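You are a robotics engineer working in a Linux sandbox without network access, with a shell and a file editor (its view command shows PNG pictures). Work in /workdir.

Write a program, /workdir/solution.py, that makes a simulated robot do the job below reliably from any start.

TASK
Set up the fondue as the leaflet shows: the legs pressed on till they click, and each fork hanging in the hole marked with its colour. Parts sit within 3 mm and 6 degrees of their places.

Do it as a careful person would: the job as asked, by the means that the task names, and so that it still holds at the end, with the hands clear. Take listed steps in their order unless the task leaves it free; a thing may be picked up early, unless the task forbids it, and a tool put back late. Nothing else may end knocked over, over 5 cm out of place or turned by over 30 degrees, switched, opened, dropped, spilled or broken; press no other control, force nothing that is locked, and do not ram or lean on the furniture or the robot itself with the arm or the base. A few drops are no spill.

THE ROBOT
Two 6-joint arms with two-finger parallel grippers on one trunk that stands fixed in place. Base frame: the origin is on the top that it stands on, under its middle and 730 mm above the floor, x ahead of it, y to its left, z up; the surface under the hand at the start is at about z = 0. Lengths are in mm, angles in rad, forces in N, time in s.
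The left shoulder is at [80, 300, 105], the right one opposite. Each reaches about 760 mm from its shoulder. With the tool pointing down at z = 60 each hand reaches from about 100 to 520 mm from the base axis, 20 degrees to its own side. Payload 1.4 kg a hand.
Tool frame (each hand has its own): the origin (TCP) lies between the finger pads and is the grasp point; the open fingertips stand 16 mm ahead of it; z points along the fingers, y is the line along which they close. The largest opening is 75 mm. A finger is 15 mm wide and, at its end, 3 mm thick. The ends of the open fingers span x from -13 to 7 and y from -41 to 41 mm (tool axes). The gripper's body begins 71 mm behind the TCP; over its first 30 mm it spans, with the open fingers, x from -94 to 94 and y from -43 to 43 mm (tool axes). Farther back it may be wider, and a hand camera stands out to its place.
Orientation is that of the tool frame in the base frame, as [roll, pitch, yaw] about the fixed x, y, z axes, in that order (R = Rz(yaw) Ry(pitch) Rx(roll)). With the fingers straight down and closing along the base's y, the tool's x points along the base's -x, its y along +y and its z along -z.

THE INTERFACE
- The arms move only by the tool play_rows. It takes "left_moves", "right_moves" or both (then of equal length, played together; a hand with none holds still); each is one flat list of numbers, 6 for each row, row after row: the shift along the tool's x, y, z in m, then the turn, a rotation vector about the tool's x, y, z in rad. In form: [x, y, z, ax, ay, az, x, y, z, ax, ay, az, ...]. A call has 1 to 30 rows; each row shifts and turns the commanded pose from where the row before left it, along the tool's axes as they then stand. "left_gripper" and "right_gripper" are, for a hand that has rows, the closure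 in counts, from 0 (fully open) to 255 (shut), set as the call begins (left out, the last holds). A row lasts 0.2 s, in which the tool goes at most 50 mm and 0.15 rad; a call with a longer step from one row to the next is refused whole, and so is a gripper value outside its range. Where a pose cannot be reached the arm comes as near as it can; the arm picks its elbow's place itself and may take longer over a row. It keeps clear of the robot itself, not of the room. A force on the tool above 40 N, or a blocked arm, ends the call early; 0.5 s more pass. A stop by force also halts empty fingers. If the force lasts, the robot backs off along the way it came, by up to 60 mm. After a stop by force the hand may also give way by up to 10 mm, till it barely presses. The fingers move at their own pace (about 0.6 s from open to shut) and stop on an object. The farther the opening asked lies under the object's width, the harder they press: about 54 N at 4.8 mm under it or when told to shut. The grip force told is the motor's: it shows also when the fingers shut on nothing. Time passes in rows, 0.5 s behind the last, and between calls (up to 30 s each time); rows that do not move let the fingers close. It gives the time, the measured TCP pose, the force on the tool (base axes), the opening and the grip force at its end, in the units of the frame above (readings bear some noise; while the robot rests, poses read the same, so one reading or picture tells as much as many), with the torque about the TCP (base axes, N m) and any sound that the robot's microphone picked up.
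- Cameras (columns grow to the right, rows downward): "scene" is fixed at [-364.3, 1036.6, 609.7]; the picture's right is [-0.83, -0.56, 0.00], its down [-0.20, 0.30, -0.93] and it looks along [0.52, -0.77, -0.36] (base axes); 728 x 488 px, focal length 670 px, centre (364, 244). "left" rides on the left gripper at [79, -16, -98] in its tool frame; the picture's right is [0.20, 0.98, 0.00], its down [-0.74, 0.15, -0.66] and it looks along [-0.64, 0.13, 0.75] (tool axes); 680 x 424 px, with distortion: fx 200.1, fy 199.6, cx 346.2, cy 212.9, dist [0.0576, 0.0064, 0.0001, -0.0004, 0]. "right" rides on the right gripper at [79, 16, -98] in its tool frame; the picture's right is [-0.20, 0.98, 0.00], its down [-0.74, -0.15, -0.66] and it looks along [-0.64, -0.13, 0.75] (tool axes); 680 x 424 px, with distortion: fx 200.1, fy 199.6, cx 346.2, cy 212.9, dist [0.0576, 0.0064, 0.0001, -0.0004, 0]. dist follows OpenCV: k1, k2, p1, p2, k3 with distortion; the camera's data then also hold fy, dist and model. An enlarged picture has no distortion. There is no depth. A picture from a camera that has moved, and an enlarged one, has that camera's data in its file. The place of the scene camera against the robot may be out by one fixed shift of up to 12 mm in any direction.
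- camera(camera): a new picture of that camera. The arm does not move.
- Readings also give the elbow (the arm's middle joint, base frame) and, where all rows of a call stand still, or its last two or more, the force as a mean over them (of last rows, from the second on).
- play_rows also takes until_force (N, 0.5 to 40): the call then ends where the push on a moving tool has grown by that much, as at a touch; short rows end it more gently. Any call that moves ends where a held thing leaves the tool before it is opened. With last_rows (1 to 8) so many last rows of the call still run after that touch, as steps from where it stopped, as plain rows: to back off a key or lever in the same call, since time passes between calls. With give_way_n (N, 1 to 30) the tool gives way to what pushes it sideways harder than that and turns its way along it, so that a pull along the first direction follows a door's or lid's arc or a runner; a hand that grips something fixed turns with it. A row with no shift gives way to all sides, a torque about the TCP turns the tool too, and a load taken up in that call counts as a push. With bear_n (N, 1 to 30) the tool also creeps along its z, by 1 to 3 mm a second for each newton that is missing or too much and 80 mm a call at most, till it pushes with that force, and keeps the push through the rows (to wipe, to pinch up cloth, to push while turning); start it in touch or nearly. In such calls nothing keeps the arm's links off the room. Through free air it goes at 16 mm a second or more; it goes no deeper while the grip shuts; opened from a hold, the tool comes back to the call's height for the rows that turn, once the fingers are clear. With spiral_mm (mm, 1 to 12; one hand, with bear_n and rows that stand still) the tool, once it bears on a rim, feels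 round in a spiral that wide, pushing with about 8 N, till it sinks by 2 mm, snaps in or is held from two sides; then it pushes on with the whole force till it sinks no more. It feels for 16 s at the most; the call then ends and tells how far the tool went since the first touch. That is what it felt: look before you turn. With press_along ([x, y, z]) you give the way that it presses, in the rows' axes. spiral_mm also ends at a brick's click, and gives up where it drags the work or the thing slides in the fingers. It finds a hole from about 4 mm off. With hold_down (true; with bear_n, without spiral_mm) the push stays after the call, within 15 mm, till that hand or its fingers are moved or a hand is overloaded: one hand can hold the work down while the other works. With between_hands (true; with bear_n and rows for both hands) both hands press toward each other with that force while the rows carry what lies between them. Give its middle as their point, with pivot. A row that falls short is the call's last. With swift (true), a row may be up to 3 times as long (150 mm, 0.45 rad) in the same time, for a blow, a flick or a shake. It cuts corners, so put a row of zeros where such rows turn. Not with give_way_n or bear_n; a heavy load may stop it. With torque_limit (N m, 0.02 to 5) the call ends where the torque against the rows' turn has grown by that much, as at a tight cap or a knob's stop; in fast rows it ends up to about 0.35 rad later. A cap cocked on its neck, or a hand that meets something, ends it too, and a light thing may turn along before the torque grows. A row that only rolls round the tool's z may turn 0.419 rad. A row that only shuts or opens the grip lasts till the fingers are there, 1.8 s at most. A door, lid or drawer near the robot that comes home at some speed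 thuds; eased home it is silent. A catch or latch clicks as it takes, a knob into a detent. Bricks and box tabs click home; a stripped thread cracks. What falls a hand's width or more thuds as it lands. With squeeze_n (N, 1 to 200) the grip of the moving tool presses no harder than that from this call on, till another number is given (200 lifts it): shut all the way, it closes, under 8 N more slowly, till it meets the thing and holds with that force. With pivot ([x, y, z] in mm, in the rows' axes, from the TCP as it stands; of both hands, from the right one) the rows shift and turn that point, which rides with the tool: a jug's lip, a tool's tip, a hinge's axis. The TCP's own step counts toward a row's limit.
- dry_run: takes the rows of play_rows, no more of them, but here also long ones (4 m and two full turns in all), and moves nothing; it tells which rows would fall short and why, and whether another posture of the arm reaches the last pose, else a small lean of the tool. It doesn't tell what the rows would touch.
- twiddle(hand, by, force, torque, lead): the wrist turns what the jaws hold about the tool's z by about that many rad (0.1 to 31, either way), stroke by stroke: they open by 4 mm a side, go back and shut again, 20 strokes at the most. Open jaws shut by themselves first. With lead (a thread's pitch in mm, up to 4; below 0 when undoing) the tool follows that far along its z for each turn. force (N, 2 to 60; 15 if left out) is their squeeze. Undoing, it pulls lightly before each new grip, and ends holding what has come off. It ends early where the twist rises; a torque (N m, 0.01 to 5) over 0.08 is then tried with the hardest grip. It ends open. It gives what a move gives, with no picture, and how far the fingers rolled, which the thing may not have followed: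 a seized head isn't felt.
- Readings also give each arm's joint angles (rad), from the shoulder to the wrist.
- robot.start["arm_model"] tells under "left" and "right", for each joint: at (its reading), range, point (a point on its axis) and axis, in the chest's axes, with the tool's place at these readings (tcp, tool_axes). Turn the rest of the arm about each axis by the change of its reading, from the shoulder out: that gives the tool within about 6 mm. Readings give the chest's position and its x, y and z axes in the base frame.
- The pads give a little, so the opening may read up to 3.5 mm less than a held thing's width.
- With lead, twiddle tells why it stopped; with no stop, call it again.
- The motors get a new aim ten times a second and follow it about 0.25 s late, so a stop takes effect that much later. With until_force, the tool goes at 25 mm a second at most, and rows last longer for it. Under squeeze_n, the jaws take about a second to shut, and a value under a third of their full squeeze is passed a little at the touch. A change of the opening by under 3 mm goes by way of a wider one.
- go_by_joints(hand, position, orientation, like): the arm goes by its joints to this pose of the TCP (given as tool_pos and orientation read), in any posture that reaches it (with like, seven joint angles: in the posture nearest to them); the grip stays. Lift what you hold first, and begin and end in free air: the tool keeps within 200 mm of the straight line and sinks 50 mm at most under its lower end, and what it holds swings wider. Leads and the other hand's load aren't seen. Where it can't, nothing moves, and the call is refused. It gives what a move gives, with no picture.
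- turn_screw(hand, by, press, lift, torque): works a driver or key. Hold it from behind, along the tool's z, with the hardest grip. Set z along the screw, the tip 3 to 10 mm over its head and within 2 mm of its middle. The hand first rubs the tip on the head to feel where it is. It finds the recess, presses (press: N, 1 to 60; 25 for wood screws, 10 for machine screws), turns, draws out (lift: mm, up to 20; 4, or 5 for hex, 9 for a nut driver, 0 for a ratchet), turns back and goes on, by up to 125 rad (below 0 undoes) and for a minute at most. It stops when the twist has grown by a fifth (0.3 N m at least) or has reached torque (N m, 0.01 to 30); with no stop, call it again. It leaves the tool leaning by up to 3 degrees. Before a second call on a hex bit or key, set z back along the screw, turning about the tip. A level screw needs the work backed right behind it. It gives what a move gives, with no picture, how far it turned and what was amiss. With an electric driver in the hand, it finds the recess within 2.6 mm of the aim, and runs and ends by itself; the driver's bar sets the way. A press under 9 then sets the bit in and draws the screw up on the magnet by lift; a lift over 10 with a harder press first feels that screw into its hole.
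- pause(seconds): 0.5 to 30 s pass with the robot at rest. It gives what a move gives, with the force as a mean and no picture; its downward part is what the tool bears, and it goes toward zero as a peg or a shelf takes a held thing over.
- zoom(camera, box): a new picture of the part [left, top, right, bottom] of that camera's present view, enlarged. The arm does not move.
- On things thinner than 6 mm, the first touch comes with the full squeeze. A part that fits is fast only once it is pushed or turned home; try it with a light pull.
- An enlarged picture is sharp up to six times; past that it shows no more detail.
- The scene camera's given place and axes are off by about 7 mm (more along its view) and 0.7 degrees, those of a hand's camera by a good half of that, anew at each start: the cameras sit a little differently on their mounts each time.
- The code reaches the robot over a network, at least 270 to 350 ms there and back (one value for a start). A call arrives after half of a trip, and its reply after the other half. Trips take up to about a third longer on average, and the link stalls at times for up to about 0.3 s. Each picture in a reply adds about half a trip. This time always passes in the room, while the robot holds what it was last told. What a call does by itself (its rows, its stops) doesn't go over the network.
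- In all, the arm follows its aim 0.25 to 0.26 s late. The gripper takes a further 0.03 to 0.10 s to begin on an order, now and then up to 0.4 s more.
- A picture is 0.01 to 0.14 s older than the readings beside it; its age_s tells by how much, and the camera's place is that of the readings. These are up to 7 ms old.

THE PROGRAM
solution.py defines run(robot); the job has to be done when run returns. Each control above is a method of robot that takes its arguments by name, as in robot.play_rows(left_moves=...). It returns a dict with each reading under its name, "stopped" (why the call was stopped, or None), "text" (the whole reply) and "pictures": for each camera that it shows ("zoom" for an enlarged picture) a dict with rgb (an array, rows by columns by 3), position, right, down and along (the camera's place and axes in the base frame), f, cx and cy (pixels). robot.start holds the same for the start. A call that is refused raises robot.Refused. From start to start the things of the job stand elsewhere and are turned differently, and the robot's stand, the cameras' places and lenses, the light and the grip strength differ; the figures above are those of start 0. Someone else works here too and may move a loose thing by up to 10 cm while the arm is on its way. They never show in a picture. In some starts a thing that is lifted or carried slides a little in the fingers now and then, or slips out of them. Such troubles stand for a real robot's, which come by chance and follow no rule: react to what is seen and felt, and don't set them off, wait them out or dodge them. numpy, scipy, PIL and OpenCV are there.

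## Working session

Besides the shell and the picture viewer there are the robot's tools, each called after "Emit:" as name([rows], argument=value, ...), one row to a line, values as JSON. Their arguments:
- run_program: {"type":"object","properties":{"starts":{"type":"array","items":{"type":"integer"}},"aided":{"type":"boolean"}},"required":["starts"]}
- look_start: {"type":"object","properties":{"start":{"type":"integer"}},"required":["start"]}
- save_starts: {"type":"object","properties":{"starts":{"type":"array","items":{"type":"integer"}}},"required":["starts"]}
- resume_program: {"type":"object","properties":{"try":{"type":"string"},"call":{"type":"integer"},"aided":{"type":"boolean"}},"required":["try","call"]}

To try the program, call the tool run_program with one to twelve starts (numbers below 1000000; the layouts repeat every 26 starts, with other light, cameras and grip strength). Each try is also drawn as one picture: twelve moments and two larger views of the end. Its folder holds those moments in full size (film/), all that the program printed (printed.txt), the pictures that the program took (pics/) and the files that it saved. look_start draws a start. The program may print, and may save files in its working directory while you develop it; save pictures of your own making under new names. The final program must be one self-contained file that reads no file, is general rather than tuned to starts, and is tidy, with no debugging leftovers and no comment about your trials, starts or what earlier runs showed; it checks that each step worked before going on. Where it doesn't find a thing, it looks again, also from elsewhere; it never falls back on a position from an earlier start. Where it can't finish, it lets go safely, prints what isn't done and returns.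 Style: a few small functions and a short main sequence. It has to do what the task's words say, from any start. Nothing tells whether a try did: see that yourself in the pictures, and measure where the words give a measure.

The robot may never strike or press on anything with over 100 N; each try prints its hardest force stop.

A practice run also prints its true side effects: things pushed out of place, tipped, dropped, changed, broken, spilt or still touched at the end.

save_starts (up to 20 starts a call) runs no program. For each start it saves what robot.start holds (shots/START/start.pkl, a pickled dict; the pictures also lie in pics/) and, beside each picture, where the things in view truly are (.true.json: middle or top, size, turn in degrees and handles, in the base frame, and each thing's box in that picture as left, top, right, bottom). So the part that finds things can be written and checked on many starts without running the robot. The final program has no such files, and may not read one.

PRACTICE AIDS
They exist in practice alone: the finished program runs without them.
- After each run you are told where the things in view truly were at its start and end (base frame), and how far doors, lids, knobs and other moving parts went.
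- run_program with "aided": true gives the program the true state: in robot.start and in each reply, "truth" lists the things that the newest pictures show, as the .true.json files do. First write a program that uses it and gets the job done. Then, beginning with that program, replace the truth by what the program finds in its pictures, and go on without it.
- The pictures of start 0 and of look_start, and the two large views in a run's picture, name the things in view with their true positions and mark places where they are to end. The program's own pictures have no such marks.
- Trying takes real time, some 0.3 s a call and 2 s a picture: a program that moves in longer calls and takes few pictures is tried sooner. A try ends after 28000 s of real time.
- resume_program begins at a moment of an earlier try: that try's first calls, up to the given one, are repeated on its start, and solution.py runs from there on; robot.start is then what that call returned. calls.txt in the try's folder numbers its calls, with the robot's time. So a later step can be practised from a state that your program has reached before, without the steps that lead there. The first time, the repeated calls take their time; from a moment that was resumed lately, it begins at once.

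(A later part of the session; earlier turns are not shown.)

```bash
cd /workdir; cat dev/src/5_task.py; cat dev/src/4_arm.py
```

```text
# ---------------------------------------------------------------- the table

LYING = shift(z=7.5) @ spin('z', np.arange(48) * PI / 24) @ spin('y', PI / 2)    # the stances of a fallen rod
ASTRAY = [8, 8, 6, .08, .08, .08]                            # the uncertainty of a thing that has left its place


class Table:
    """What is known of the arms and of the things on the table."""

    def __init__(self, robot):
        self.robot, self.belief, self.board = robot, Belief(), None
        self.arms = [Arm(robot, self.belief, side) for side in SIGN]
        self.things, self.loose, self.fixed, self.views = [], [], list(POST), []

    def blocks(self, but=()):
        return self.fixed + [b for thing in self.things if thing not in but and not thing.lost
                             for b in thing.blocks()]

    def obstacles(self, arm, but=()):
        """All that this arm must not touch once the other one is parked."""
        other = next(a for a in self.arms if a is not arm)
        balls = [block(r, -r, r, at=shift(*m)) for m, r in zip(*other.balls(parked(other)))]
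        return self.blocks(but) + FEET + balls[:14]

    def travel(self, arm, goal):
        arm.play(route(arm, goal, arm.hand(), self.obstacles(arm, [arm.held])), 18 if arm.held else 30)

    def approach(self, arm, goal):
        """Travels with an empty hand, and stops short of the goal to see whether anything there has been moved."""
        way = np.vstack([arm.q, route(arm, goal, arm.hand(), self.obstacles(arm))])
        way = np.vstack(np.linspace(way[:-1], way[1:], 6, axis=1)[:, 1:])
        halt = np.argmax(norm((arm.pose(q=way) - arm.pose(q=goal))[:, :3, 3], axis=1) < 70)
        arm.play(way[:halt])
        self.check_loose(arm)
        arm.play(way[halt:])

    def check_loose(self, arm):
        near = [thing for thing in self.loose if not thing.installed and norm((thing.pose() - arm.pose())[:2, 3]) < 260]
        arm.relax(arm.q)
        picture, before = near and arm.picture(), self.belief.saved()
        for thing in near:
            thing.loosen([4, 4, 2, .02, .02, .05])
            thing.lost = self.observe(picture, thing) < -4
            self.belief.restore(before)
            if thing.lost:
                raise Trouble(f'the {thing.name} is not where it was')

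    def park(self, but=None):
        for arm in self.arms:
            if arm is not but and norm(arm.q - parked(arm)) > .1:
                self.travel(arm, parked(arm))

    def observe(self, picture, thing):
        """The evidence that the picture shows the thing near where it is believed."""
        picture.arm.relax(picture.q)
        screens = self.blocks([thing])
        picture.name = thing.name  #DEV
        return fit(self.belief, picture, lambda x: inv(picture.pose(x)) @ thing.pose(x),
                   lambda view: outline(picture, view, thing.kind, screens))

    def close_up(self, arm, thing):
        arm.relax(arm.q)
        doubt = 3 * np.sqrt(self.belief.predict(lambda x: inv(arm.pose(x)) @ thing.pose(x))[2][:3, :3].trace()) + 7
        points = apply(thing.pose(), np.vstack([points[::6] for _, points in thing.kind.outlines]))
        return arm.picture(np.vstack([points + way * doubt for way in np.r_[np.eye(3), -np.eye(3)]]))

    def sees(self, picture, things, mover, slides):
        """Whether the picture shows the things; a larger slide of the mover counts only if it fits clearly better."""
        before, trials = self.belief.saved(), []
        for rank, sigma in enumerate(slides):
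            self.belief.restore(before)
            mover.loosen(sigma)
            trials.append((sum(self.observe(picture, thing) for thing in things) * .87 ** rank, self.belief.saved()))
        evidence, best = max(trials, key=lambda trial: trial[0])
        DEBUG('  sees', mover.name, [round(trial[0]) for trial in trials], 'SLID' if evidence > max(trials[0][0], 0) else '')  #DEV
        if evidence > 0:
            self.belief.restore(best)
        return evidence > 0

    def survey(self, turn=0.0):
        """Takes pictures of the whole table from high up, with one arm after the other."""
        self.views = []
        for arm in self.arms:
            self.park(arm)
            way = SIGN[arm.side]
            for yaw, wrist in (-.7, 1), (-.2, 1), (.4, 1), (.6, -1), (-.1, -1), (-.7, -1):
                self.travel(arm, HOME + way * np.array([yaw + turn, 0, 0, 0, -.6 * wrist, 1.9 * wrist]))
                self.views.append(arm.picture())

    def peer(self, x, y):
        """Adds two pictures of a place on the table, from two sides and as near as is safe."""
        arm, place = self.arms[int(y < 0)], np.array([[x, y, 30]])
        self.park(arm)
        yaw = np.arctan2(y + 300 * SIGN[arm.side], x - 60)
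        for wrist in (-1, 1) if arm.q[5] < 0 else (1, -1):
            turn, lean, nod, side, roll = RANDOM.uniform([-.7, 0, -.5, -.7, .6], [.7, .6, 0, .3, 1.9], (400, 5)).T
            q = HOME + np.c_[yaw + turn, lean, -lean, nod, side * wrist, roll * wrist]
            seen = apply(inv(arm.pose(q=q) @ arm.mount()), place)[:, 0]
            room = clearance(arm, q, arm.hand(), self.obstacles(arm, [arm.held]))
            cost = norm(seen, axis=1) + 2 * norm(seen[:, :2] + seen[:, 2:] * [0, .3], axis=1) - 50 * room.clip(max=35)
            self.travel(arm, q[cost.argmin()])
            self.views.append(arm.picture())

    def confirm(self, thing, pose, sigma):
        """Whether most of the pictures from above show the thing's outline about there."""
        before, place = self.belief.saved(), (thing.base, thing.carrier)
        thing.put(pose, sigma)
        views = sorted(self.views, key=lambda view: norm((inv(view.pose()) @ pose)[:2, 3] + [0, 150]))
        seen = np.sign([self.observe(view, thing) for view in views] if thing.kind.outlines else [1])
        DEBUG('spot', thing.name, pose[:3, 3], round(np.degrees(heading(pose))), ''.join(['', '+', '-'][int(s)] for s in seen))  #DEV
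        if seen.sum() <= 0:
            self.belief.restore(before)
            thing.base, thing.carrier = place
        return seen.sum() > 0

    def spot(self, thing, stances, sigma, near, within):
        """Whether the pictures from above show the thing: its colours propose a place, its outline proves it."""
        taken = [b._replace(bore=-1e3) for b in self.blocks([thing])]
        close = norm(TABLE[..., :2] - near, axis=-1) < within
        free = {z: close & [gaps(row + [0, 0, z + 3], taken).min(-1) > 1 for row in TABLE] for z in set(stances[:, 2, 3])}
        poses = scan(self.views, thing.kind.spots, stances, np.array([free[z] for z in stances[:, 2, 3]]))
        return any(self.confirm(thing, pose, sigma) for pose, _ in zip(poses, range(8)))

    def search(self, thing, stances, sigma, near, within):
        """Spots the thing, if need be in new pictures and farther off."""
        for turn in (.2, -.2, None):
            if self.spot(thing, stances, sigma, near, within):
                return
            if turn:
                self.survey(turn)
                for way in (-1, 1):
                    self.peer(near[0], near[1] + way * min(within / 2, 330))
                within += 250
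        raise Trouble(f'the {thing.name} is nowhere to be seen')

    def add(self, name, kind, pose, sigma, carrier):
        thing = Thing(self.belief, name, kind)
        thing.put(pose, sigma, carrier)
        self.things.append(thing)
        return thing

    def find(self, name, kind, height, near, within):
        thing = Thing(self.belief, name, kind)
        sigma = flat(8 if self.things else 25, .06 if len(kind.turns) > 1 else .001)
        self.search(thing, shift(z=height) @ spin('z', kind.turns), sigma, near, within)
        self.things.append(thing)
        return thing

    def is_at(self, thing, pose):
        """Whether the pictures from above show the thing about there; one that has a front may face any way."""
        sigma, turns = np.multiply(ASTRAY, .4), thing.kind.turns
        if np.ptp(turns) > PI:
            return self.spot(thing, shift(z=pose[2, 3]) @ spin('z', turns), sigma, pose[:2, 3], 12)
        return self.confirm(thing, pose, sigma)

    def find_again(self, thing, *guesses):
        """Looks for a thing that has left its place, first at the poses guessed."""
        near, self.views = thing.pose()[:2, 3], []
        self.peer(*near)
        if not any(self.is_at(thing, pose) for pose in guesses):
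            stances = spin('z', thing.kind.turns)
            stances = np.r_[stances, LYING] if thing.kind.blocks[0].radius < 10 else stances
            self.search(thing, np.r_[stances, shift(z=15) @ stances], ASTRAY, near, 200)
        thing.lost = False


def parked(arm):
    return HOME + [-.7 * SIGN[arm.side], .5, -.5, 0, 0, 0]


def tune_camera(table, arm):
    """Takes the camera's colour cast from the survey, and its place on the hand from the fingers' outline."""
    views = [view for view in table.views if view.arm is arm]
    pixels = np.vstack([view.rgb[view.free > 0][::9] for view in views]) + 1
    arm.white = np.median(pixels / pixels.mean(1, keepdims=True), 0)
    for view in views:
        lines = [line for side in (-1, 1) for front, back in [finger_edges(view.opening, side)]
                 for line in (front[::side], back[:5][::-side])]
        free, view.free = view.free, np.ones_like(view.free)
        view.rgb /= arm.white
        view.name = 'fingers'  #DEV
        fit(table.belief, view, lambda x: inv(arm.mount(x)),
            lambda pose: join([trace(view, pose, line, 'dim', 40) for line in lines]))
        view.free = free


def find_kit(table):
    """Finds all parts, the racks that hold them and the leaflet, and notes the unknown room beyond the legs."""
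    for arm in table.arms:
        arm.play([HOME + arm.q * [1, 0, 0, 0, 0, 1], parked(arm)])
    table.survey()
    for arm in table.arms:
        tune_camera(table, arm)
    board = table.board = table.find('board', BOARD, 0, (250, 0), 1000)
    middle = board.pose()[:2, 3]
    ring = table.find('ring', RING, 14, middle, 600)
    leaflet = table.find('leaflet', LEAFLET, 0, middle, 400)
    for aside in (-300, 380):
        table.peer(middle[0] - 30, middle[1] + aside)
    forks = {c: table.find(c + ' fork', FORK[c], 15, middle, 600) for c in COLOURS}
    for thing, within in (board, 4), (leaflet, 60):          # fine marks show only once the cameras agree
        table.spot(thing, spin('z', thing.kind.turns), flat(8, .06), thing.pose()[:2, 3], within)
    pegs = table.find('peg board', PEG_BOARD, 0, middle, 600)
    legs = [table.add('leg', LEG, peg, [.4, .4, .2, .015, .015, .001], pegs) for peg in PEGS]
    places = np.array([fork.pose()[:2, 3] for fork in forks.values()])
    along = np.linalg.svd(places - places.mean(0))[2][0]
    holder = shift(*places.mean(0)) @ spin('z', np.arctan2(along[1], along[0]))
    for fork in forks.values():
        fork.base = fork.belief.redefine(fork.span, lambda x: fork.pose(x) @ spin('z', heading(holder)))
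    table.add('fork holder', HOLDER, inv(forks['red'].pose()) @ holder, flat(1), forks['red']).hand_to(None)
    table.add('ring rest', REST, shift(), flat(1), ring).hand_to(None)
    outmost = max((leg.pose()[1, 3] - middle[1] for leg in legs), key=abs)
    table.fixed.append(block(0, 0, 136, (300, 150), at=shift(450, middle[1] + outmost + 208 * np.sign(outmost))))
    pot, cup, light = table.loose = [table.find(name, kind, 0, middle, 600)
                                     for name, kind in (('pot', POT), ('cup', CUP), ('tea light', LIGHT))]
    board.loosen(flat(1, .1))
    board.installed = True
    return board, cup, light, legs, ring, pot, forks


# ---------------------------------------------------------------- moving

SLACK = np.array([.002, .002, .002, .003, .003, .003])       # errors of the joints that change as they move
ROW = np.array([1e3, 1e3, 1e3, 1, 1, 1])                     # the units of a row
HOME = np.array([0, -.5, 1.75, 1.5, 0, 0])
ARM_BALLS = {0: [(0, 0, -70, 42), (20, 0, 0, 50)],           # link: x, y, z and radius of the balls that cover it
             1: [(0, 0, 70, 36), (0, 0, 130, 36), (0, 0, 200, 36), (0, 0, 264, 50)],
             2: [(-55, 0, 50, 45), (-60, 0, 120, 30), (-60, 0, 180, 30), (-60, 0, 245, 42)],
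             3: [(-55, 0, 74, 38), (0, 0, 74, 34)],
             6: [(-44, 0, -125, 32), (-44, 0, -90, 32), (10, 0, -110, 16), (45, 0, -110, 16)]
             + [(x, y, -72, 18) for x in (-78, -44, -10) for y in (-28, 28)]}
POST = [block(53, 0, 45), block(36, 45, 80), block(24, 0, 540, at=shift(3, 0, 80) @ spin('y', -.34))]
FEET = [block(0, 0, 52, (38, 106), at=shift(60, y)) for y in (-300, 300)]    # the robot keeps its hands out of these


class Arm:
    """One arm: its readings, its errors as far as they are known, and its moves."""

    def __init__(self, robot, belief, side):
        self.robot, self.belief, self.side = robot, belief, side
        self.offsets, self.slack = belief.add([.03] * 6), belief.add(SLACK)
        self.stand = belief.add([8, 8, 8, .015, .025, .01])
        self.camera = belief.add([3, 3.5, 5, .006, .006, .006])
        self.white, self.held, self.heard = np.ones(3, np.float32), None, ''
        self.bias = self.idle_bias = np.zeros(6)             # how far the aim has to lie off a wanted posture
        self.take(robot.start)
        self.aim, self.seen = frames(side, self.q)[-1], self.q

    def take(self, reply):
        tool = shift(*reply[self.side + '_tool_pos'])
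        tool[:3, :3] = Rotation.from_euler('xyz', reply[self.side + '_orientation']).as_matrix()
        self.q, self.opening = joints(self.side, tool), reply[self.side + '_opening']
        self.posture = reply[self.side + '_joint angles']
        self.heard += str(reply.get('heard', ''))
        self.force = np.array(reply[self.side + '_ft_force'])  #DEV

    def heard_click(self):
        return 'snap' in self.heard or 'click' in self.heard

    def mount(self, x=None):
        return MOUNT[self.side] @ as_pose((self.belief.x if x is None else x)[..., self.camera])

    def links(self, x=None, q=None):
        x, q = self.belief.x if x is None else x, self.q if q is None else q
        stand = as_pose(x[..., self.stand])
        return [stand @ link for link in frames(self.side, q + x[..., self.offsets] + x[..., self.slack])]

    def pose(self, x=None, q=None):
        """Where the tool truly is."""
        return self.links(x, q)[-1]

    def solve(self, tool):
        """The joint readings at which the tool truly has this pose."""
        x = self.belief.x
        return joints(self.side, inv(as_pose(x[self.stand])) @ tool) - x[self.offsets] - x[self.slack]

    def relax(self, q):
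        """Lets the belief forget the joints' slack, as far as they have moved since the last picture."""
        keep, self.seen = np.exp(-norm(q - self.seen) / .3), q
        self.belief.loosen(self.slack, SLACK * np.sqrt(1 - keep ** 2), keep)

    def balls(self, q, extra=()):
        """Middles and radii of balls that cover the arm, and of further ones given in the tool's frame."""
        links = self.links(q=q)
        camera = [*MOUNT[self.side][:3, 3] + [4, 0, -6], 20]
        groups = [(i, np.reshape(balls, (-1, 4))) for i, balls in [*ARM_BALLS.items(), (6, camera), (6, extra)]]
        return (np.concatenate([apply(links[i], balls[:, :3]) for i, balls in groups], -2),
                np.concatenate([balls[:, 3] for _, balls in groups]))

    def hand(self):
        load = (self.held.kind, inv(self.pose()) @ self.held.pose()) if self.held else ()
        return hand_balls(self.opening, *load)

    def rows(self, path, pace):
        """The rows that lead the aim through these joint angles, and the aim after each."""
        rows, aims, start = [], [self.aim], joints(self.side, self.aim)
        for q in np.array(path) + self.bias:
            tools = frames(self.side, np.linspace(start, q, 21))[-1]
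            steps = as_step(inv(tools[:-1]) @ tools[1:]) * 20
            count = int(max(norm(steps[:, :3], axis=1).max(), norm(steps[:, 3:], axis=1).max() * 250) / pace) + 1
            for tool in frames(self.side, np.linspace(start, q, count + 1)[1:])[-1]:
                rows.append(np.round(as_step(inv(aims[-1]) @ tool) / ROW, 4))
                aims.append(aims[-1] @ as_pose(rows[-1] * ROW))
            start = q
        return rows, aims[1:]

    def allows(self, path):
        """Whether the robot, which keeps clear of itself, would follow the path."""
        rows = min((self.rows(path, pace)[0] for pace in (50, 100, 200)), key=lambda rows: len(rows) > 30)
        return self.side + ' hand would fall short' not in self.robot.dry_run(**self.moves(rows))

    def reaches(self, tool):
        """Whether the robot would take up this pose, by whatever way."""
        q = self.solve(tool) + self.bias
        if not np.isfinite(q).all():
            return False
        reply = self.robot.dry_run(**self.moves(as_step(inv(self.aim) @ frames(self.side, q)[-1]) / ROW))
        short = reply.get(self.side + ' hand would fall short')
        return not short or 'another posture of the arm reaches' in short

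    def moves(self, rows):
        return {self.side + '_moves': np.ravel(rows).tolist()}

    def play(self, path, pace=30, **options):
        if not np.isfinite(path).all():
            raise Trouble('a pose is out of reach')
        rows, aims = self.rows(path, pace)
        for i in range(0, len(rows), 30):
            reply = self.robot.play_rows(**self.moves(rows[i:i + 30]), **options)
            self.take(reply)
            self.aim = aims[i:i + 30][-1]
            if reply['stopped'] or 'out of reach' in reply['text']:
                near = not reply['stopped'] and norm(joints(self.side, self.aim) - self.bias - self.q) < .15
                DEBUG('  SHORT', near, reply['stopped'])  #DEV
                if not (near and self.reset_aim(self.aim)):
                    self.reset_aim(frames(self.side, np.clip(self.q + self.bias, LOW, HIGH))[-1])
                    raise Trouble(reply['stopped'] or 'the arm cannot get there')

    def reset_aim(self, aim):
        """Rows count from the robot's own aim, which a stop or a short row shifts; this sets it anew."""
        self.aim = aim
        try:
            self.take(self.robot.go_by_joints(hand=self.side, position=aim[:3, 3].tolist(), like=self.posture,
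                                              orientation=Rotation.from_matrix(aim[:3, :3]).as_euler('xyz').tolist()))
        except self.robot.Refused:
            return False
        return True

    def grip(self, opening):
        here = joints(self.side, self.aim) - self.bias
        self.play([here] * 3, **{self.side + '_gripper': int(round(255 * (1 - opening / 75)))})

    def shiver(self, path):
        """Follows the path with a small, dying tremor, which frees the joints of their friction."""
        path = np.concatenate([path, [path[-1]] * 8])
        size = np.r_[np.full(len(path) - 9, 1.6), np.linspace(1.8, .6, 8), 0] * (-1) ** np.arange(len(path))
        self.play(path + size[:, None] * FRICTION * [1, 1, -1, -1, -1, 1] * 1.2)

    def settle(self, tool, within=1.0):
        """Brings the tool to this pose, learning on the way how far its load pulls it off the aim."""
        q, before = self.solve(tool), (self.bias, self.idle_bias)
        for _ in range(4):
            self.shiver([q])
            self.bias = self.bias + (q - self.q) - np.clip(.7 * (q - self.q), -.7 * FRICTION, .7 * FRICTION)
            self.idle_bias = self.idle_bias if self.held else self.bias
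            miss = difference(self.pose(), tool)
            DEBUG('  settle', miss * DEG, 'bias', self.bias * 1e3, 'F', self.force)  #DEV
            if norm(miss * [1, 1, .3, 60, 60, 60]) < within:
                return
        if miss[2] > 3.5 or norm(miss[:2]) > 6:
            self.bias, self.idle_bias = before
            raise Trouble('something is in the way')

    def glide(self, tool, pace=6):
        """Moves the tool in a straight line."""
        start = self.pose()
        step = as_step(inv(start) @ tool)
        path = self.solve(start @ as_pose(np.linspace(0, step, int(norm(step[:3]) / pace) + 3)))
        self.play(path[1:] + FRICTION * np.clip(np.diff(path, axis=0) / .001, -1, 1))

    def rise(self, height, pace=6):
        self.glide(shift(z=max(height, 0)) @ self.pose(), pace)

    def picture(self, points=None):
        """An enlarged picture of the part of the view that holds these points."""
        lens = self.robot.start['pictures'][self.side]
        size = np.array(lens['rgb'].shape[1::-1])
        middle, half = size / 2, size / 2
        if points is not None:
            seen = apply(inv(self.pose() @ self.mount()), points)
            rays = np.clip(seen[:, :2] / np.maximum(seen[:, 2:], 10), -2, 2)
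            pixels = rays * (1 + .06 * (rays ** 2).sum(1, keepdims=True)) * lens['f'] + [lens['cx'], lens['cy']]
            beyond = (abs(pixels - middle) - half).max(1)
            pixels = np.clip(pixels[beyond < max(beyond.min(), 0) + 15], 0, size)
            low, high = pixels.min(0), pixels.max(0)
            half = size / 2 * np.clip(((high - low) / size).max(), .2, 1)
            middle = np.clip((low + high) / 2, half, size - half)
        box = [int(v) for v in np.r_[middle - half, middle + half]]
        return Picture(self, self.robot.zoom(camera=self.side, box=box)['pictures']['zoom'])


def hand_balls(opening, kind=None, pose=None):
    """Balls that cover the fingers and a thing of that kind held at that pose in the tool's frame."""
    balls = [np.c_[front + share * (back - front), np.linspace(-1, 8, 6)]
             for front, back in (finger_edges(opening, side) for side in (-1, 1)) for share in (0, .33, .67, 1)]
    for b in kind.blocks if kind else []:
        for z in np.linspace(-b.half[2], b.half[2], 2 + int(b.half[2] / 10)):
            points = apply(pose @ b.pose, circle(b.radius, z, 3 + int(b.radius / 5)))
            balls.append(np.c_[points, np.zeros(len(points))])
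    return np.vstack(balls)


def clearance(arm, q, extra, blocks):
    """How far the arm stays from the blocks, the table and itself; below 0 where it cannot have the posture."""
    room = np.full(q.shape[:-1], -50.0)
    wrist_ahead = frames(arm.side, q * [0, 1, 1, 1, 0, 0])[4][..., 0, 3] > 95
    valid = ((q > LOW) & (q < HIGH)).all(-1) & wrist_ahead
    found = []
    for some in np.array_split(q[valid], valid.sum() // 40 + 1) if valid.any() else []:
        middles, radii = arm.balls(some, extra)
        outside = np.minimum(gaps(middles[:, 2:], blocks).min(-1), middles[:, 2:, 2]) - radii[2:]
        apart = norm(middles[:, 10:, None] - middles[:, None, :5], axis=-1) - radii[10:, None] - radii[:5]
        found += list(np.minimum(outside.min(1), apart.min((1, 2)) + 4))
    room[valid] = found
    return room


def stations(way, count):
    """Postures along a way, closest together near its ends."""
    length = np.r_[0, np.cumsum(norm(np.diff(way, axis=0), axis=1) + 1e-9)]
    at = length[-1] * np.sin(np.linspace(0, PI / 2, count)) ** 2
    return np.stack([np.interp(at, length, angles) for angles in way.T], -1)


def route(arm, goal, extra, blocks):
    """Joint angles of a short way to the goal that keeps well clear of everything."""
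    if not ((goal > LOW) & (goal < HIGH)).all():
        raise Trouble('a pose is out of reach')
    start = np.clip(arm.q, LOW + .002, HIGH - .002)
    ends = clearance(arm, np.array([start, goal]), extra, blocks)

    def crowding(ways, count):
        q = np.array([stations(way, count) for way in ways])
        wanted = np.minimum(ends[0] + 80 * norm(q - start, axis=-1), ends[1] + 80 * norm(q - goal, axis=-1))
        return np.maximum(np.minimum(wanted, 28) - clearance(arm, q, extra, blocks), 0) * 28 / wanted.clip(14, 28)

    ways, refused = np.linspace(start, goal, 4)[None], []
    for attempt in range(22):
        lack = crowding(ways[:1], 140).max()
        if lack < 3 + .7 * attempt:
            DEBUG('  route', attempt, 'ends', ends, 'lack %.1f' % lack)  #DEV
            if arm.allows(ways[0, 1:]):
                return ways[0, 1:]
            refused.append(ways[0])
        trials = np.resize(ways, (40, 4, 6))
        vias = trials[:, 1:3]
        vias += RANDOM.random((40, 1, 1)) ** (1 + attempt) * (HOME - vias) * [0, 1, 1, 1, 0, 0]
        vias += RANDOM.normal(size=vias.shape) * RANDOM.uniform(.02, .25, (40, 1, 1))
        vias[:] = np.clip(vias, LOW + .1, HIGH - .1)
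        ways = np.concatenate([ways, trials])
        lack = crowding(ways, 32 + attempt)
        length = norm(np.diff(ways, axis=1), axis=-1).sum(1)
        shunned = sum(np.exp(-((ways - way) ** 2).sum((1, 2))) for way in refused)
        ways = ways[np.argsort(lack.max(1) + 3 * lack.mean(1) + 2 * length + 8 * shunned)[:4]]
    raise Trouble('there is no clear way')
```

```bash
cd /workdir; head -60 runs/029_start105/debug.txt | cut -c1-200; cat runs/029_start105/printed.txt | head -30; echo ------; head -70 runs/029_start113/debug.txt | cut -c1-200
```

```text
  route 0 ends [87.  78.4] lack 0.0
  route 0 ends [78.7 78.4] lack 0.0
  route 0 ends [78.3 78.4] lack 0.0
  route 0 ends [78.5 78.4] lack 0.0
  route 0 ends [78.4 78.4] lack 0.0
  route 0 ends [78.3 78.4] lack 0.0
  route 0 ends [78.4 87. ] lack 0.0
  route 0 ends [87.  78.4] lack 0.0
  route 0 ends [78.5 78.4] lack 0.0
  route 0 ends [78.4 78.4] lack 0.0
  route 0 ends [78.4 78.4] lack 0.0
  route 0 ends [78.4 78.4] lack 0.0
  route 0 ends [78.4 78.4] lack 0.0
candidate [308  96   0] 2.13
spot board [308.  96.   0.] 0 +++++++
candidate [344 340   0] 3.66
spot ring [344. 340.  14.] -5 ++++++
candidate [496 148   0] 0.99
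spot leaflet [496. 148.   0.] -2 +
  route 0 ends [78.6 79.6] lack 0.0
  route 0 ends [79.5 79. ] lack 0.0
  route 0 ends [79.1 87.5] lack 0.0
  route 0 ends [83.5 77.5] lack 0.0
  route 0 ends [77.7 76.8] lack 0.0
candidate [112 -60   0] 3.24
spot yellow fork [112. -60.  15.] 0 +++++++
candidate [248 -72   0] 5.35
spot green fork [248. -72.  15.] 0 ++++++++
candidate [160 -60   0] 3.46
spot blue fork [160. -60.  15.] 0 ++++++
candidate [204 -64   0] 4.39
spot red fork [204. -64.  15.] 0 +++++++
candidate [292 108   0] 6.15
spot board [292. 108.   0.] 0 +++++++++
candidate [524 144   0] 1.01
spot leaflet [524. 144.   0.] -4 +
candidate [220 492   0] 4.07
spot peg board [220. 492.   0.] 6 +++++
candidate [ 480 -232    0] 3.2
spot pot [ 480. -232.    0.] -40 ++++++++
candidate [  24 -124    0] 4.47
spot cup [  24. -124.    0.] 0 +++++++
candidate [ 344 -248    0] 4.34
spot tea light [ 344. -248.    0.] 0 ++++++++
#### job 0 call 57 t 116.8
== cup
 grip left (6, 35) cost 3.18 h28
  route 2 ends [79.5 19. ] lack 2.4
   fit 1 c67 cup OK n79 s0.97 u1 [-0.8 -0.   3.1 -0.4 -0.3  0.2  0. ] 1.3px/mm
   fit 2 c69 cup OK n85 s0.99 u5 [-0.7  1.9  5.8 -0.4  0.1  0.3  0.3] 4.2px/mm
  settle [-0.5  1.  -0.7 -0.2  0.2 -0.1] bias [ 0.8  0.1 -1.  -0.1  1.3  1. ] F [-1.1  0.5 -0.1]
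   fit 3 c72 cup OK n81 s1.00 u1 [-0.2 -0.   0.7  0.  -0.  -0.4  0.3] 6.1px/mm
  settle [ 0.5 -0.   0.4  0.  -0.   0.1] bias [ 0.5  0.3 -0.9 -0.3  1.2  0.2] F [ 0.5 -1.3 -0.7]
   fit 4 c75 cup OK n78 s0.99 u3 [ 1.  -0.3  0.7 -0.  -0.   0.3  0.3] 6.3px/mm
 at grasp [ 0.1 -0.6  0.1  0.1 -0.   0.4]
 opening 3.8
   !! c77 stopped stopped in row 12 (left hand): the held thing left the tool; the commanded pose is now the measured one
   !! c77 stopped in row 12 (left hand) the held thing left the tool; the commanded pose is now the measured one
  SHORT False stopped in row 12 (left hand): the held thing left the tool; the commanded pose is now the measured one
TROUBLE stopped in row 12 (left hand): the held thing left the tool; the commanded pose is now the measured one
cup: stopped in row 12 (left hand): the held thing left the tool; the commanded pose is now the measured one
cup: the grip missed it
cup: no grip suits it
cup: no grip suits it
cup: no grip suits it
cup: no grip suits it
cup: no grip suits it
cup: no grip suits it
cup: no grip suits it
cup: no grip suits it
cup: no grip suits it
cup: no grip suits it
Not done: cup, tea light, leg, leg, leg, leg, ring, pot, blue fork, green fork, yellow fork, red fork
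real 267s cpu 31s
------
  route 0 ends [87.  78.4] lack 0.0
  route 0 ends [78.9 78.4] lack 0.0
  route 0 ends [78.8 78.4] lack 0.0
  route 0 ends [78.7 78.4] lack 0.0
  route 0 ends [78.6 78.4] lack 0.0
  route 0 ends [78.3 78.4] lack 0.0
  route 0 ends [78.4 87. ] lack 0.0
  route 0 ends [87.  78.4] lack 0.0
  route 0 ends [78.3 78.4] lack 0.0
  route 0 ends [78.3 78.4] lack 0.0
  route 0 ends [78.3 78.4] lack 0.0
  route 0 ends [78.4 78.4] lack 0.0
  route 0 ends [78.3 78.4] lack 0.0
candidate [268  60   0] 2.52
spot board [268.  60.   0.] 0 +++++++
candidate [236 280   0] 3.69
spot ring [236. 280.  14.] 0 ++++++++
candidate [520   4   0] 1.04
spot leaflet [520.   4.   0.] 4 +
  route 0 ends [80.3 80.9] lack 0.0
  route 0 ends [80.8 82.9] lack 0.0
  route 0 ends [82.8 89.3] lack 0.0
  route 0 ends [87.4 81.5] lack 0.0
  route 0 ends [81.9 80.3] lack 0.0
candidate [ 200 -100    0] 3.89
spot yellow fork [ 200. -100.   15.] 0 +++++++
candidate [ 332 -108    0] 3.36
spot green fork [ 332. -108.   15.] 0 ++++++++
candidate [ 244 -100    0] 5.86
spot blue fork [ 244. -100.   15.] 0 ++++++++
candidate [ 288 -104    0] 3.92
spot red fork [ 288. -104.   15.] 0 +++++++
candidate [252  60   0] 3.67
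spot board [252.  60.   0.] 3 ++++++++
candidate [532   8   0] 1.59
spot leaflet [532.   8.   0.] 4 +
candidate [208 456   0] 3.95
spot peg board [208. 456.   0.] -2 +++++++
candidate [ 372 -340    0] 1.95
spot pot [ 372. -340.    0.] 100 ++++++++
candidate [-16 -92   0] 2.9
spot cup [-16. -92.   0.] 0 +++++++-
candidate [ 448 -116    0] 5.29
spot tea light [ 448. -116.    0.] 0 ++++++++
#### job 0 call 58 t 118.7
== cup
 grip left (6, 31) cost 3.23 h28
  route 1 ends [78.9 19.7] lack 0.0
   fit 1 c68 cup OK n37 s0.78 u3 [ 0.1 -2.6 -3.2  0.6 -0.7  0.1 -0.3] 1.0px/mm
   fit 2 c70 cup OK n65 s0.97 u1 [ 1.2 -1.6  0.7 -0.1 -0.1 -0.2  0.1] 4.4px/mm
  settle [ 0.9  1.1 -2.4  0.3  0.3 -0.2] bias [-0.9 -1.1 -1.3  0.2 -1.   0.2] F [-0.3  0.  -0.4]
   fit 3 c73 cup OK n63 s0.97 u8 [ 1.7 -0.3  0.1  0.  -0.2 -0.1  0.3] 6.1px/mm
  settle [-0.6  0.5  0.4  0.   0.2 -0. ] bias [-0.3 -1.2 -0.6 -0.9 -0.6  0.8] F [-0.3  1.1  0.3]
   fit 4 c76 cup OK n55 s1.00 u2 [-0.6  0.3  0.5  0.  -0.   0.2  0.2] 6.3px/mm
 at grasp [0.2 0.1 0.1 0.  0.1 0.2]
 opening 3.9
   fit 5 c79 cup OK n68 s1.00 u5 [-0.4 -1.   0.3  0.5 -0.6 -0.3 -0. ] 6.5px/mm
   fit 6 c79 cup OK n69 s1.00 u3 [-0.2 -0.8  0.7  0.6 -0.6 -0.2 -0.4] 6.5px/mm
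   fit 7 c79 cup OK n68 s1.00 u1 [-0.3 -1.   0.4  0.6 -0.8 -3.7  0. ] 6.5px/mm
  sees cup [34, 30, 26] 
  route 2 ends [20. 14.] lack 4.0
   !! c81 stopped stopped in row 7 (left hand): the held thing left the tool; the commanded pose is now the measured one
   !! c81 stopped in row 7 (left hand) the held thing left the tool; the commanded pose is now the measured one
  SHORT False stopped in row 7 (left hand): the held thing left the tool; the commanded pose is now the measured one
TROUBLE stopped in row 7 (left hand): the held thing left the tool; the commanded pose is now the measured one
== cup
  route 1 ends [67.2 83.6] lack 0.0
  route 0 ends [88.4 63.1] lack 0.0
  route 0 ends [63.6 80.2] lack 0.0
spot cup [252.4  58.3  11. ] 3 +
```

```bash
cd /workdir; cat dev/src/1_geom.py dev/src/2_parts.py; cat dev/ed.py dev/build.py; cat dev/e.py | head -5
```

```text
"""Sets up the fondue: cup, tea light, four legs, ring, pot and four forks, in the leaflet's order.

The hand cameras find each part by its colours and then fit its outline. One Kalman filter holds
the places of all parts and the errors of both arms, so every picture also calibrates the arm.
Lengths are in mm, angles in rad; a pose is a 4 x 4 matrix, and most functions take stacks of them.
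"""
from collections import namedtuple
from contextlib import suppress

import cv2
import numpy as np
from scipy.linalg import block_diag
from scipy.ndimage import gaussian_filter1d
from scipy.spatial.transform import Rotation

inv, norm, PI = np.linalg.inv, np.linalg.norm, np.pi
RANDOM = np.random.default_rng(0)


class Trouble(Exception):
    """A step did not work."""


# ---------------------------------------------------------------- geometry

def shift(x=0, y=0, z=0):
    offset = np.stack(np.broadcast_arrays(x, y, z), -1)
    pose = np.tile(np.eye(4), offset.shape[:-1] + (1, 1))
    pose[..., :3, 3] = offset
    return pose


def spin(axis, angle):
    i, j = {'x': (1, 2), 'y': (2, 0), 'z': (0, 1)}[axis]
    pose = np.tile(np.eye(4), np.shape(angle) + (1, 1))
    pose[..., i, i] = pose[..., j, j] = np.cos(angle)
    pose[..., j, i], pose[..., i, j] = np.sin(angle), -np.sin(angle)
    return pose


def as_pose(step):
    """The pose for a step of six numbers: a shift and a rotation vector."""
    step = np.array(step, float)
    pose = shift(step[..., 0], step[..., 1], step[..., 2])
    turn = Rotation.from_rotvec(step[..., 3:].reshape(-1, 3)).as_matrix()
    pose[..., :3, :3] = turn.reshape(step.shape[:-1] + (3, 3))
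    return pose


def as_step(pose):
    turn = Rotation.from_matrix(pose[..., :3, :3].reshape(-1, 3, 3).copy()).as_rotvec()
    return np.concatenate([pose[..., :3, 3], turn.reshape(pose.shape[:-2] + (3,))], -1)


def apply(pose, points):
    return points @ np.swapaxes(pose[..., :3, :3], -1, -2) + pose[..., None, :3, 3]


def difference(pose, wanted):
    """How far a pose is off a wanted one: the shift along the base's axes, and the turn."""
    return np.r_[(pose - wanted)[:3, 3], as_step(inv(wanted) @ pose)[3:]]


def heading(pose):
    return np.arctan2(pose[..., 1, 0], pose[..., 0, 0])


def circle(radius, z, count=12, start=0.0):
    angle = start + np.arange(count) * 2 * PI / count
    return np.c_[radius * np.cos(angle), radius * np.sin(angle), np.full(count, z)]


class Belief:
    """A Kalman filter. What it is asked or told is a pose, given as a function of its state."""

    def __init__(self):
        self.x, self.cov = np.zeros(0), np.zeros((0, 0))

    def add(self, sigma):
        self.x = np.r_[self.x, np.zeros(len(sigma))]
        self.cov = block_diag(self.cov, np.diag(np.square(sigma)))
        return np.arange(len(self.x) - len(sigma), len(self.x))

    def saved(self):
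        return self.x.copy(), self.cov.copy()

    def restore(self, saved):
        self.x, self.cov = (field.copy() for field in saved)

    def loosen(self, span, sigma, keep=1.0, pivot=0):
        """Grows less sure of a pose, as if it had shifted and turned about a point so high on its axis."""
        scale, lever = np.ones(len(self.x)), np.eye(6)
        scale[span], lever[0, 4], lever[1, 3] = keep, -pivot, pivot
        self.x, self.cov = self.x * scale, self.cov * np.outer(scale, scale)
        self.cov[np.ix_(span, span)] += lever * np.square(sigma) @ lever.T

    def predict(self, function):
        """Gives the pose, its slope against the state and its covariance."""
        poses = function(self.x + 1e-5 * np.eye(len(self.x) + 1, len(self.x), -1))
        slope = as_step(inv(poses[0]) @ poses[1:]).T / 1e-5
        return poses[0], slope, slope @ self.cov @ slope.T

    def update(self, slope, before, step, after):
        """Takes in that a predicted pose was found a step off, its covariance going from before to after."""
        gain = self.cov @ slope.T @ inv(before)
        self.x = self.x + gain @ step
        self.cov = self.cov - gain @ (before - after) @ gain.T
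        self.cov = (self.cov + self.cov.T) / 2

    def insist(self, function, sigma):
        """Takes in that the pose is the identity, to within sigma."""
        pose, slope, cov = self.predict(function)
        self.update(slope, cov + np.diag(np.square(sigma)), as_step(inv(pose)), 0)

    def redefine(self, span, function):
        """Lets the span stand for the error of this pose from now on."""
        pose, slope, _ = self.predict(function)
        change = np.eye(len(self.x))
        change[span] = slope
        self.x[span], self.cov = 0, change @ self.cov @ change.T
        return pose


# ---------------------------------------------------------------- the robot's build

SIGN = {'left': -1, 'right': 1}
MOUNT = {'left': as_pose([78.7, -16.3, -98, -.5997, -.4877, 1.3039]),
         'right': as_pose([78.7, 16.3, -98, -.5152, -.6324, 1.6901])}
LINKS = [(shift(20), 'y'), (shift(z=264), 'y'), (shift(-60, 0, 245), 'y'), (shift(z=74), 'x'), (shift(), 'z')]
FLANGE = shift(44, 0, 166.3)
LOW = np.array([-2.58, -1.536, .42, -1.536, -1.536, -2.059])
HIGH = np.array([2.58, 2.059, 3.054, 1.536, 1.536, 2.059])
FRICTION = np.array([.005, .010, .011, .007, .007, .006])    # how far each joint trails its aim
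STIFFNESS = np.array([75, 75, 75, 10, 10, 10]) * 1e3         # N mm per rad


def frames(side, q):
    """The poses of the six links and of the tool at these joint angles."""
    out = [shift(60, -300 * SIGN[side], 105) @ spin('z', q[..., 0])]
    for i, (offset, axis) in enumerate(LINKS, 1):
        out.append(out[-1] @ offset @ spin(axis, q[..., i]))
    return out + [out[-1] @ FLANGE]


def joints(side, tool):
    """The joint angles for a pose of the tool; nan where it is too far."""
    x, y, z = np.moveaxis((tool @ inv(FLANGE))[..., :3, 3] - [60, -300 * SIGN[side], 105], -1, 0)
    yaw = np.arctan2(y, x)
    rest = spin('z', -yaw) @ tool
    pitch = np.arctan2(rest[..., 0, 2], rest[..., 2, 2]) % (2 * PI)
    out, up = np.hypot(x, y) - 20 - 74 * np.sin(pitch), z - 74 * np.cos(pitch)
    upper, fore = 264, np.hypot(60, 245)
    cosine = (out ** 2 + up ** 2 - upper ** 2 - fore ** 2) / (2 * upper * fore)
    bend = np.arccos(np.where(abs(cosine) < 1, cosine, np.nan))
    shoulder = np.arctan2(out, up) - np.arctan2(fore * np.sin(bend), upper + fore * cosine)
    elbow = bend + np.arctan2(60, 245)
    return np.stack([yaw, shoulder, elbow, pitch - shoulder - elbow, np.arcsin(np.clip(-rest[..., 1, 2], -1, 1)),
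                     np.arctan2(rest[..., 1, 0], rest[..., 1, 1])], -1)


def finger_edges(opening, side):
    """The outer front edge and the inner back edge of a finger, from the tip on, in the tool's frame."""
    along = np.array([0, 10, 20, 32, 48, 62])
    front = np.c_[np.full(6, 7), side * (opening / 2 + np.array([1.1, 3.4, 4.9, 7.8, 14.6, 20.3])), 16 - along]
    back = np.c_[[-.4, -12.5, -21.7, -31.4, -44.5, -75], side * (opening / 2 + .04 * along - .56), 16 - along]
    return front, back


# ---------------------------------------------------------------- the kit

Block = namedtuple('Block', 'pose half radius bore')
Kind = namedtuple('Kind', 'blocks outlines spots turns waist', defaults=[([0], [1])])


def block(radius, foot, top, half=(0, 0), bore=-1e3, at=shift()):
    """An upright cylinder or tube, or with half a box with corners of that radius."""
    return Block(at @ shift(z=(foot + top) / 2), (*half, (top - foot) / 2), radius, bore)


def core(b):
    """The block made solid and a little smaller."""
    return Block(b.pose, np.maximum(np.array(b.half) - 2, 0), b.radius - 2.5, -1e3)


def lathe(*profile, at=shift()):
    """Points on a turned shape, from its radii and heights."""
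    return apply(at, np.vstack([circle(radius, z, 72) for radius, z in profile]))


def column(radius, foot, top, count=1):
    return np.vstack([circle(radius, z, count) for z in np.linspace(foot, top, 5)])


COLOURS = ['yellow', 'green', 'blue', 'red']                 # round the ring, from its far side
PINS = [shift(*p) for p in circle(68, 0, 4, PI / 4)]
HOLES = dict(zip(COLOURS, (shift(*p) for p in circle(81, 0, 4))))
PEGS = [shift(x, 0, 12) for x in (-69, -23, 23, 69)]
HANDLE = shift(75.8, 0, 55.8) @ spin('y', 1.46)
SHEET = spin('y', .49)
PRINTS = np.array([[0, 210 - u, 297 - v] for u, v in
                   [(57, 78), (160, 88), (262, 92), (365, 97), (50, 172), (148, 172), (252, 174), (90, 245)]])

# blocks: the room it takes. outlines: convex shapes, each with the tone in which it stands out.
# spots: where it shows a colour (weight above 0) or does not. turns: the headings that look different.
# waist: heights, and the share of its outline's width that it has there.
BOARD = Kind([block(100, 0, 16, bore=25)] + [block(4, 16, 28, at=pin) for pin in PINS],
             [('warm', lathe((100, 1), (100, 13), (99, 15), (97, 16)))]
             + [('any', lathe((3.8, 16), (3.8, 26.4), (2.65, 28), at=pin)) for pin in PINS]
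             + [('cool', lathe((2.65, 28), at=pin)) for pin in PINS],
             [('brown', .6, circle(42, 16)), ('brown', .9, circle(88, 16, 24)), ('brown', -1, circle(116, 8, 24))]
             + [('brown', -.2, apply(pin, column(1.5, 17, 27, 3))) for pin in PINS], np.radians(np.arange(-45, 45, 3)))
RING = Kind([block(97, 0, 7, bore=48.5)],
            [('any', lathe((97.2, 0), (97.2, 7)))] + [(c, lathe((14, 7), at=HOLES[c])) for c in COLOURS],
            [(c, .4, apply(HOLES[c], circle(9, 7, 6))) for c in COLOURS], np.radians(np.arange(-180, 180, 5)))
CUP = Kind([block(24, 0, 19, bore=20)], [('gilt', lathe((24, 0), (24, 19)))],
           [('gold', 1, circle(15, 14)), ('gold', -1, circle(38, 10))], [0])
LIGHT = Kind([block(19, 0, 16)], [('any', lathe((18.8, 15))), ('any', lathe((19.1, -.3), (19, 15)))],
             [('white', 1, circle(11, 15)), ('white', -1.5, circle(30, 12))], [0])
LEG = Kind([block(7.5, 0, 70), block(3.6, 70, 81)], [('dim', lathe((7.3, -.5), (7.45, 69.5)))],
           [('black', 1.2, column(0, 15, 62)), ('black', -1.2, column(17, 15, 62, 6))], [0])
PEG_BOARD = Kind([block(0, 0, 20, (95, 22))], [('dim', lathe((7.5, 8), (7.5, 70), at=peg)) for peg in PEGS],
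                 [(name, weight / 6, apply(peg, points)) for peg in PEGS for name, weight, points in LEG.spots]
                 + [('tan', .6, np.array([[x, y, 20] for x in (-88, -46, 0, 46, 88) for y in (-12, 12)])),
                    ('tan', -.4, np.array([[x, y, 10] for x in (-112, -46, 46, 112) for y in (-38, 38)]))],
                 np.radians(np.arange(-90, 90, 4)))
POT = Kind([block(58.5, 42, 70.5, bore=55), block(57, 14, 42), block(47.3, 0, 14), block(9, -16, 65, at=HANDLE)],
           [('warm', lathe((56.7, 16.4), (59.5, 70.7))), ('cool', lathe((56.5, 70.7))),
            ('warm', lathe((8.4, -2), (9.4, 57), (7.7, 61), (4.7, 64), at=HANDLE))],
           [('brown', .8, circle(56, 45)), ('brown', -.4, circle(30, 70, 6)), ('brown', -.6, circle(95, 45)[1:]),
            ('brown', .6, apply(HANDLE, column(0, 5, 57))),
            ('brown', -.6, apply(HANDLE @ spin('z', PI / 2), column(22, 25, 57, 2)))],
           np.radians(np.arange(-180, 180, 5)))
FORK = {c: Kind([block(7, 71, 147), block(3.5, 0, 71)], [(c, lathe((7, 70.8), (7, 143.7), (4, 146.7)))],
                [(c, 1.2, column(0, 80, 140)), (c, -1.2, column(17, 80, 140, 6))], [0],
                ([71, 109, 142], [1, .93, 1])) for c in COLOURS}
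HOLDER = Kind([block(0, 0, 86, (98, 15)), block(0, 0, 10, (98, 30))], [], [], [])
REST = Kind([block(0, -14, 0, (6, 51))] + [block(0, -14, 0, (90, 6), at=shift(y=y)) for y in (-45, 45)], [], [], [])
LEAFLET = Kind([block(1, 0, 297, (30, 210), at=SHEET @ shift(30))], [],
               [('tan', 1.2, apply(SHEET, PRINTS)), ('tan', -.6, apply(SHEET, PRINTS + [0, 52, 0])),
                ('tan', -.6, apply(SHEET, PRINTS - [0, 52, 0]))], np.radians(np.arange(-40, 41, 2)))


def gaps(points, blocks):
    """How far each point lies outside each block; the blocks make the last axis."""
    pose, half, radius, bore = (np.array(field, np.float32) for field in zip(*blocks))
    back = inv(pose)
    flat = np.reshape(points, (-1, 3)).astype(np.float32)
    x, y, z = (abs(flat @ back[:, i, :3].T + back[:, i, 3]) - half[:, i] for i in range(3))
    out = np.sqrt(np.maximum(x, 0) ** 2 + np.maximum(y, 0) ** 2) + np.minimum(np.maximum(x, y), 0)
    out = np.maximum(out - radius, bore - out)
    gap = np.sqrt(np.maximum(out, 0) ** 2 + np.maximum(z, 0) ** 2) + np.minimum(np.maximum(out, z), 0)
    return gap.reshape(np.shape(points)[:-1] + (-1,))


def flat(slide, turn=0.001):
    """The uncertainty of a thing that stands level."""
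    return [slide, slide, .1, .001, .001, turn]


class Thing:
    """A part with its uncertain pose, on the table or carried by a hand or by another part."""

    carrier = base = origin = None
    lost = clicked = installed = False
    grip_height = 0

    def __init__(self, belief, name, kind):
        self.belief, self.name, self.kind, self.span = belief, name, kind, belief.add(np.ones(6))

    def pose(self, x=None):
        x = self.belief.x if x is None else x
        own = self.base @ as_pose(x[..., self.span])
        return self.carrier.pose(x) @ own if self.carrier else own

    def put(self, pose, sigma, carrier=None):
        self.base, self.carrier = pose, carrier
        self.belief.loosen(self.span, sigma, keep=0)

    def loosen(self, sigma):
        self.belief.loosen(self.span, sigma, pivot=self.grip_height)

    def hand_to(self, carrier):
        relative = (lambda x: inv(carrier.pose(x)) @ self.pose(x)) if carrier else self.pose
        self.base, self.carrier = self.belief.redefine(self.span, relative), carrier

    def blocks(self):
        pose = self.pose()
        return [b._replace(pose=pose @ b.pose) for b in self.kind.blocks]


def sub(f,*pairs):
    p='/workdir/dev/src/'+[x for x in __import__('os').listdir('/workdir/dev/src') if x.startswith(str(f))][0]; s=open(p).read()
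    for a,b in zip(pairs[::2],pairs[1::2]):
        if isinstance(a,tuple):
            i=s.index(a[0]); j=s.index(a[1],i) if a[1] else len(s); s=s[:i]+b+s[j:]
        else:
            assert s.count(a)==1,(s.count(a),a); s=s.replace(a,b)
    open(p,'w').write(s)
import glob,sys,re
src=''.join(open(f).read() for f in sorted(glob.glob('/workdir/dev/src/[1-6]_*.py')))
if 'final' in sys.argv:
    out=''.join(l for l in src.splitlines(True) if not l.rstrip().endswith('#DEV'))
    open('/workdir/solution.py','w').write(re.sub(r'\n+(# -----)',r'\n\n\n\1',re.sub(r'\n{4,}','\n\n\n',out)))
else:
    n=[a for a in sys.argv[1:] if a.isdigit()]
    open('/workdir/solution.py','w').write(src+open('/workdir/dev/debug.py').read()+''.join(f'\n_FROM={a!r}\n' for a in sys.argv if ':' in a)+(f'\ndef plan(*kit): return _plan(*kit)[_T[0].done:{n[0]}]\n' if n else ''))
from ed import sub
sub(4,"""            low, high = np.clip(pixels.min(0), 0, size), np.clip(pixels.max(0), 0, size)
""","""            beyond = (abs(pixels - middle) - half).max(1)
            pixels = np.clip(pixels[beyond < max(beyond.min(), 0) + 15], 0, size)
            low, high = pixels.min(0), pixels.max(0)
```

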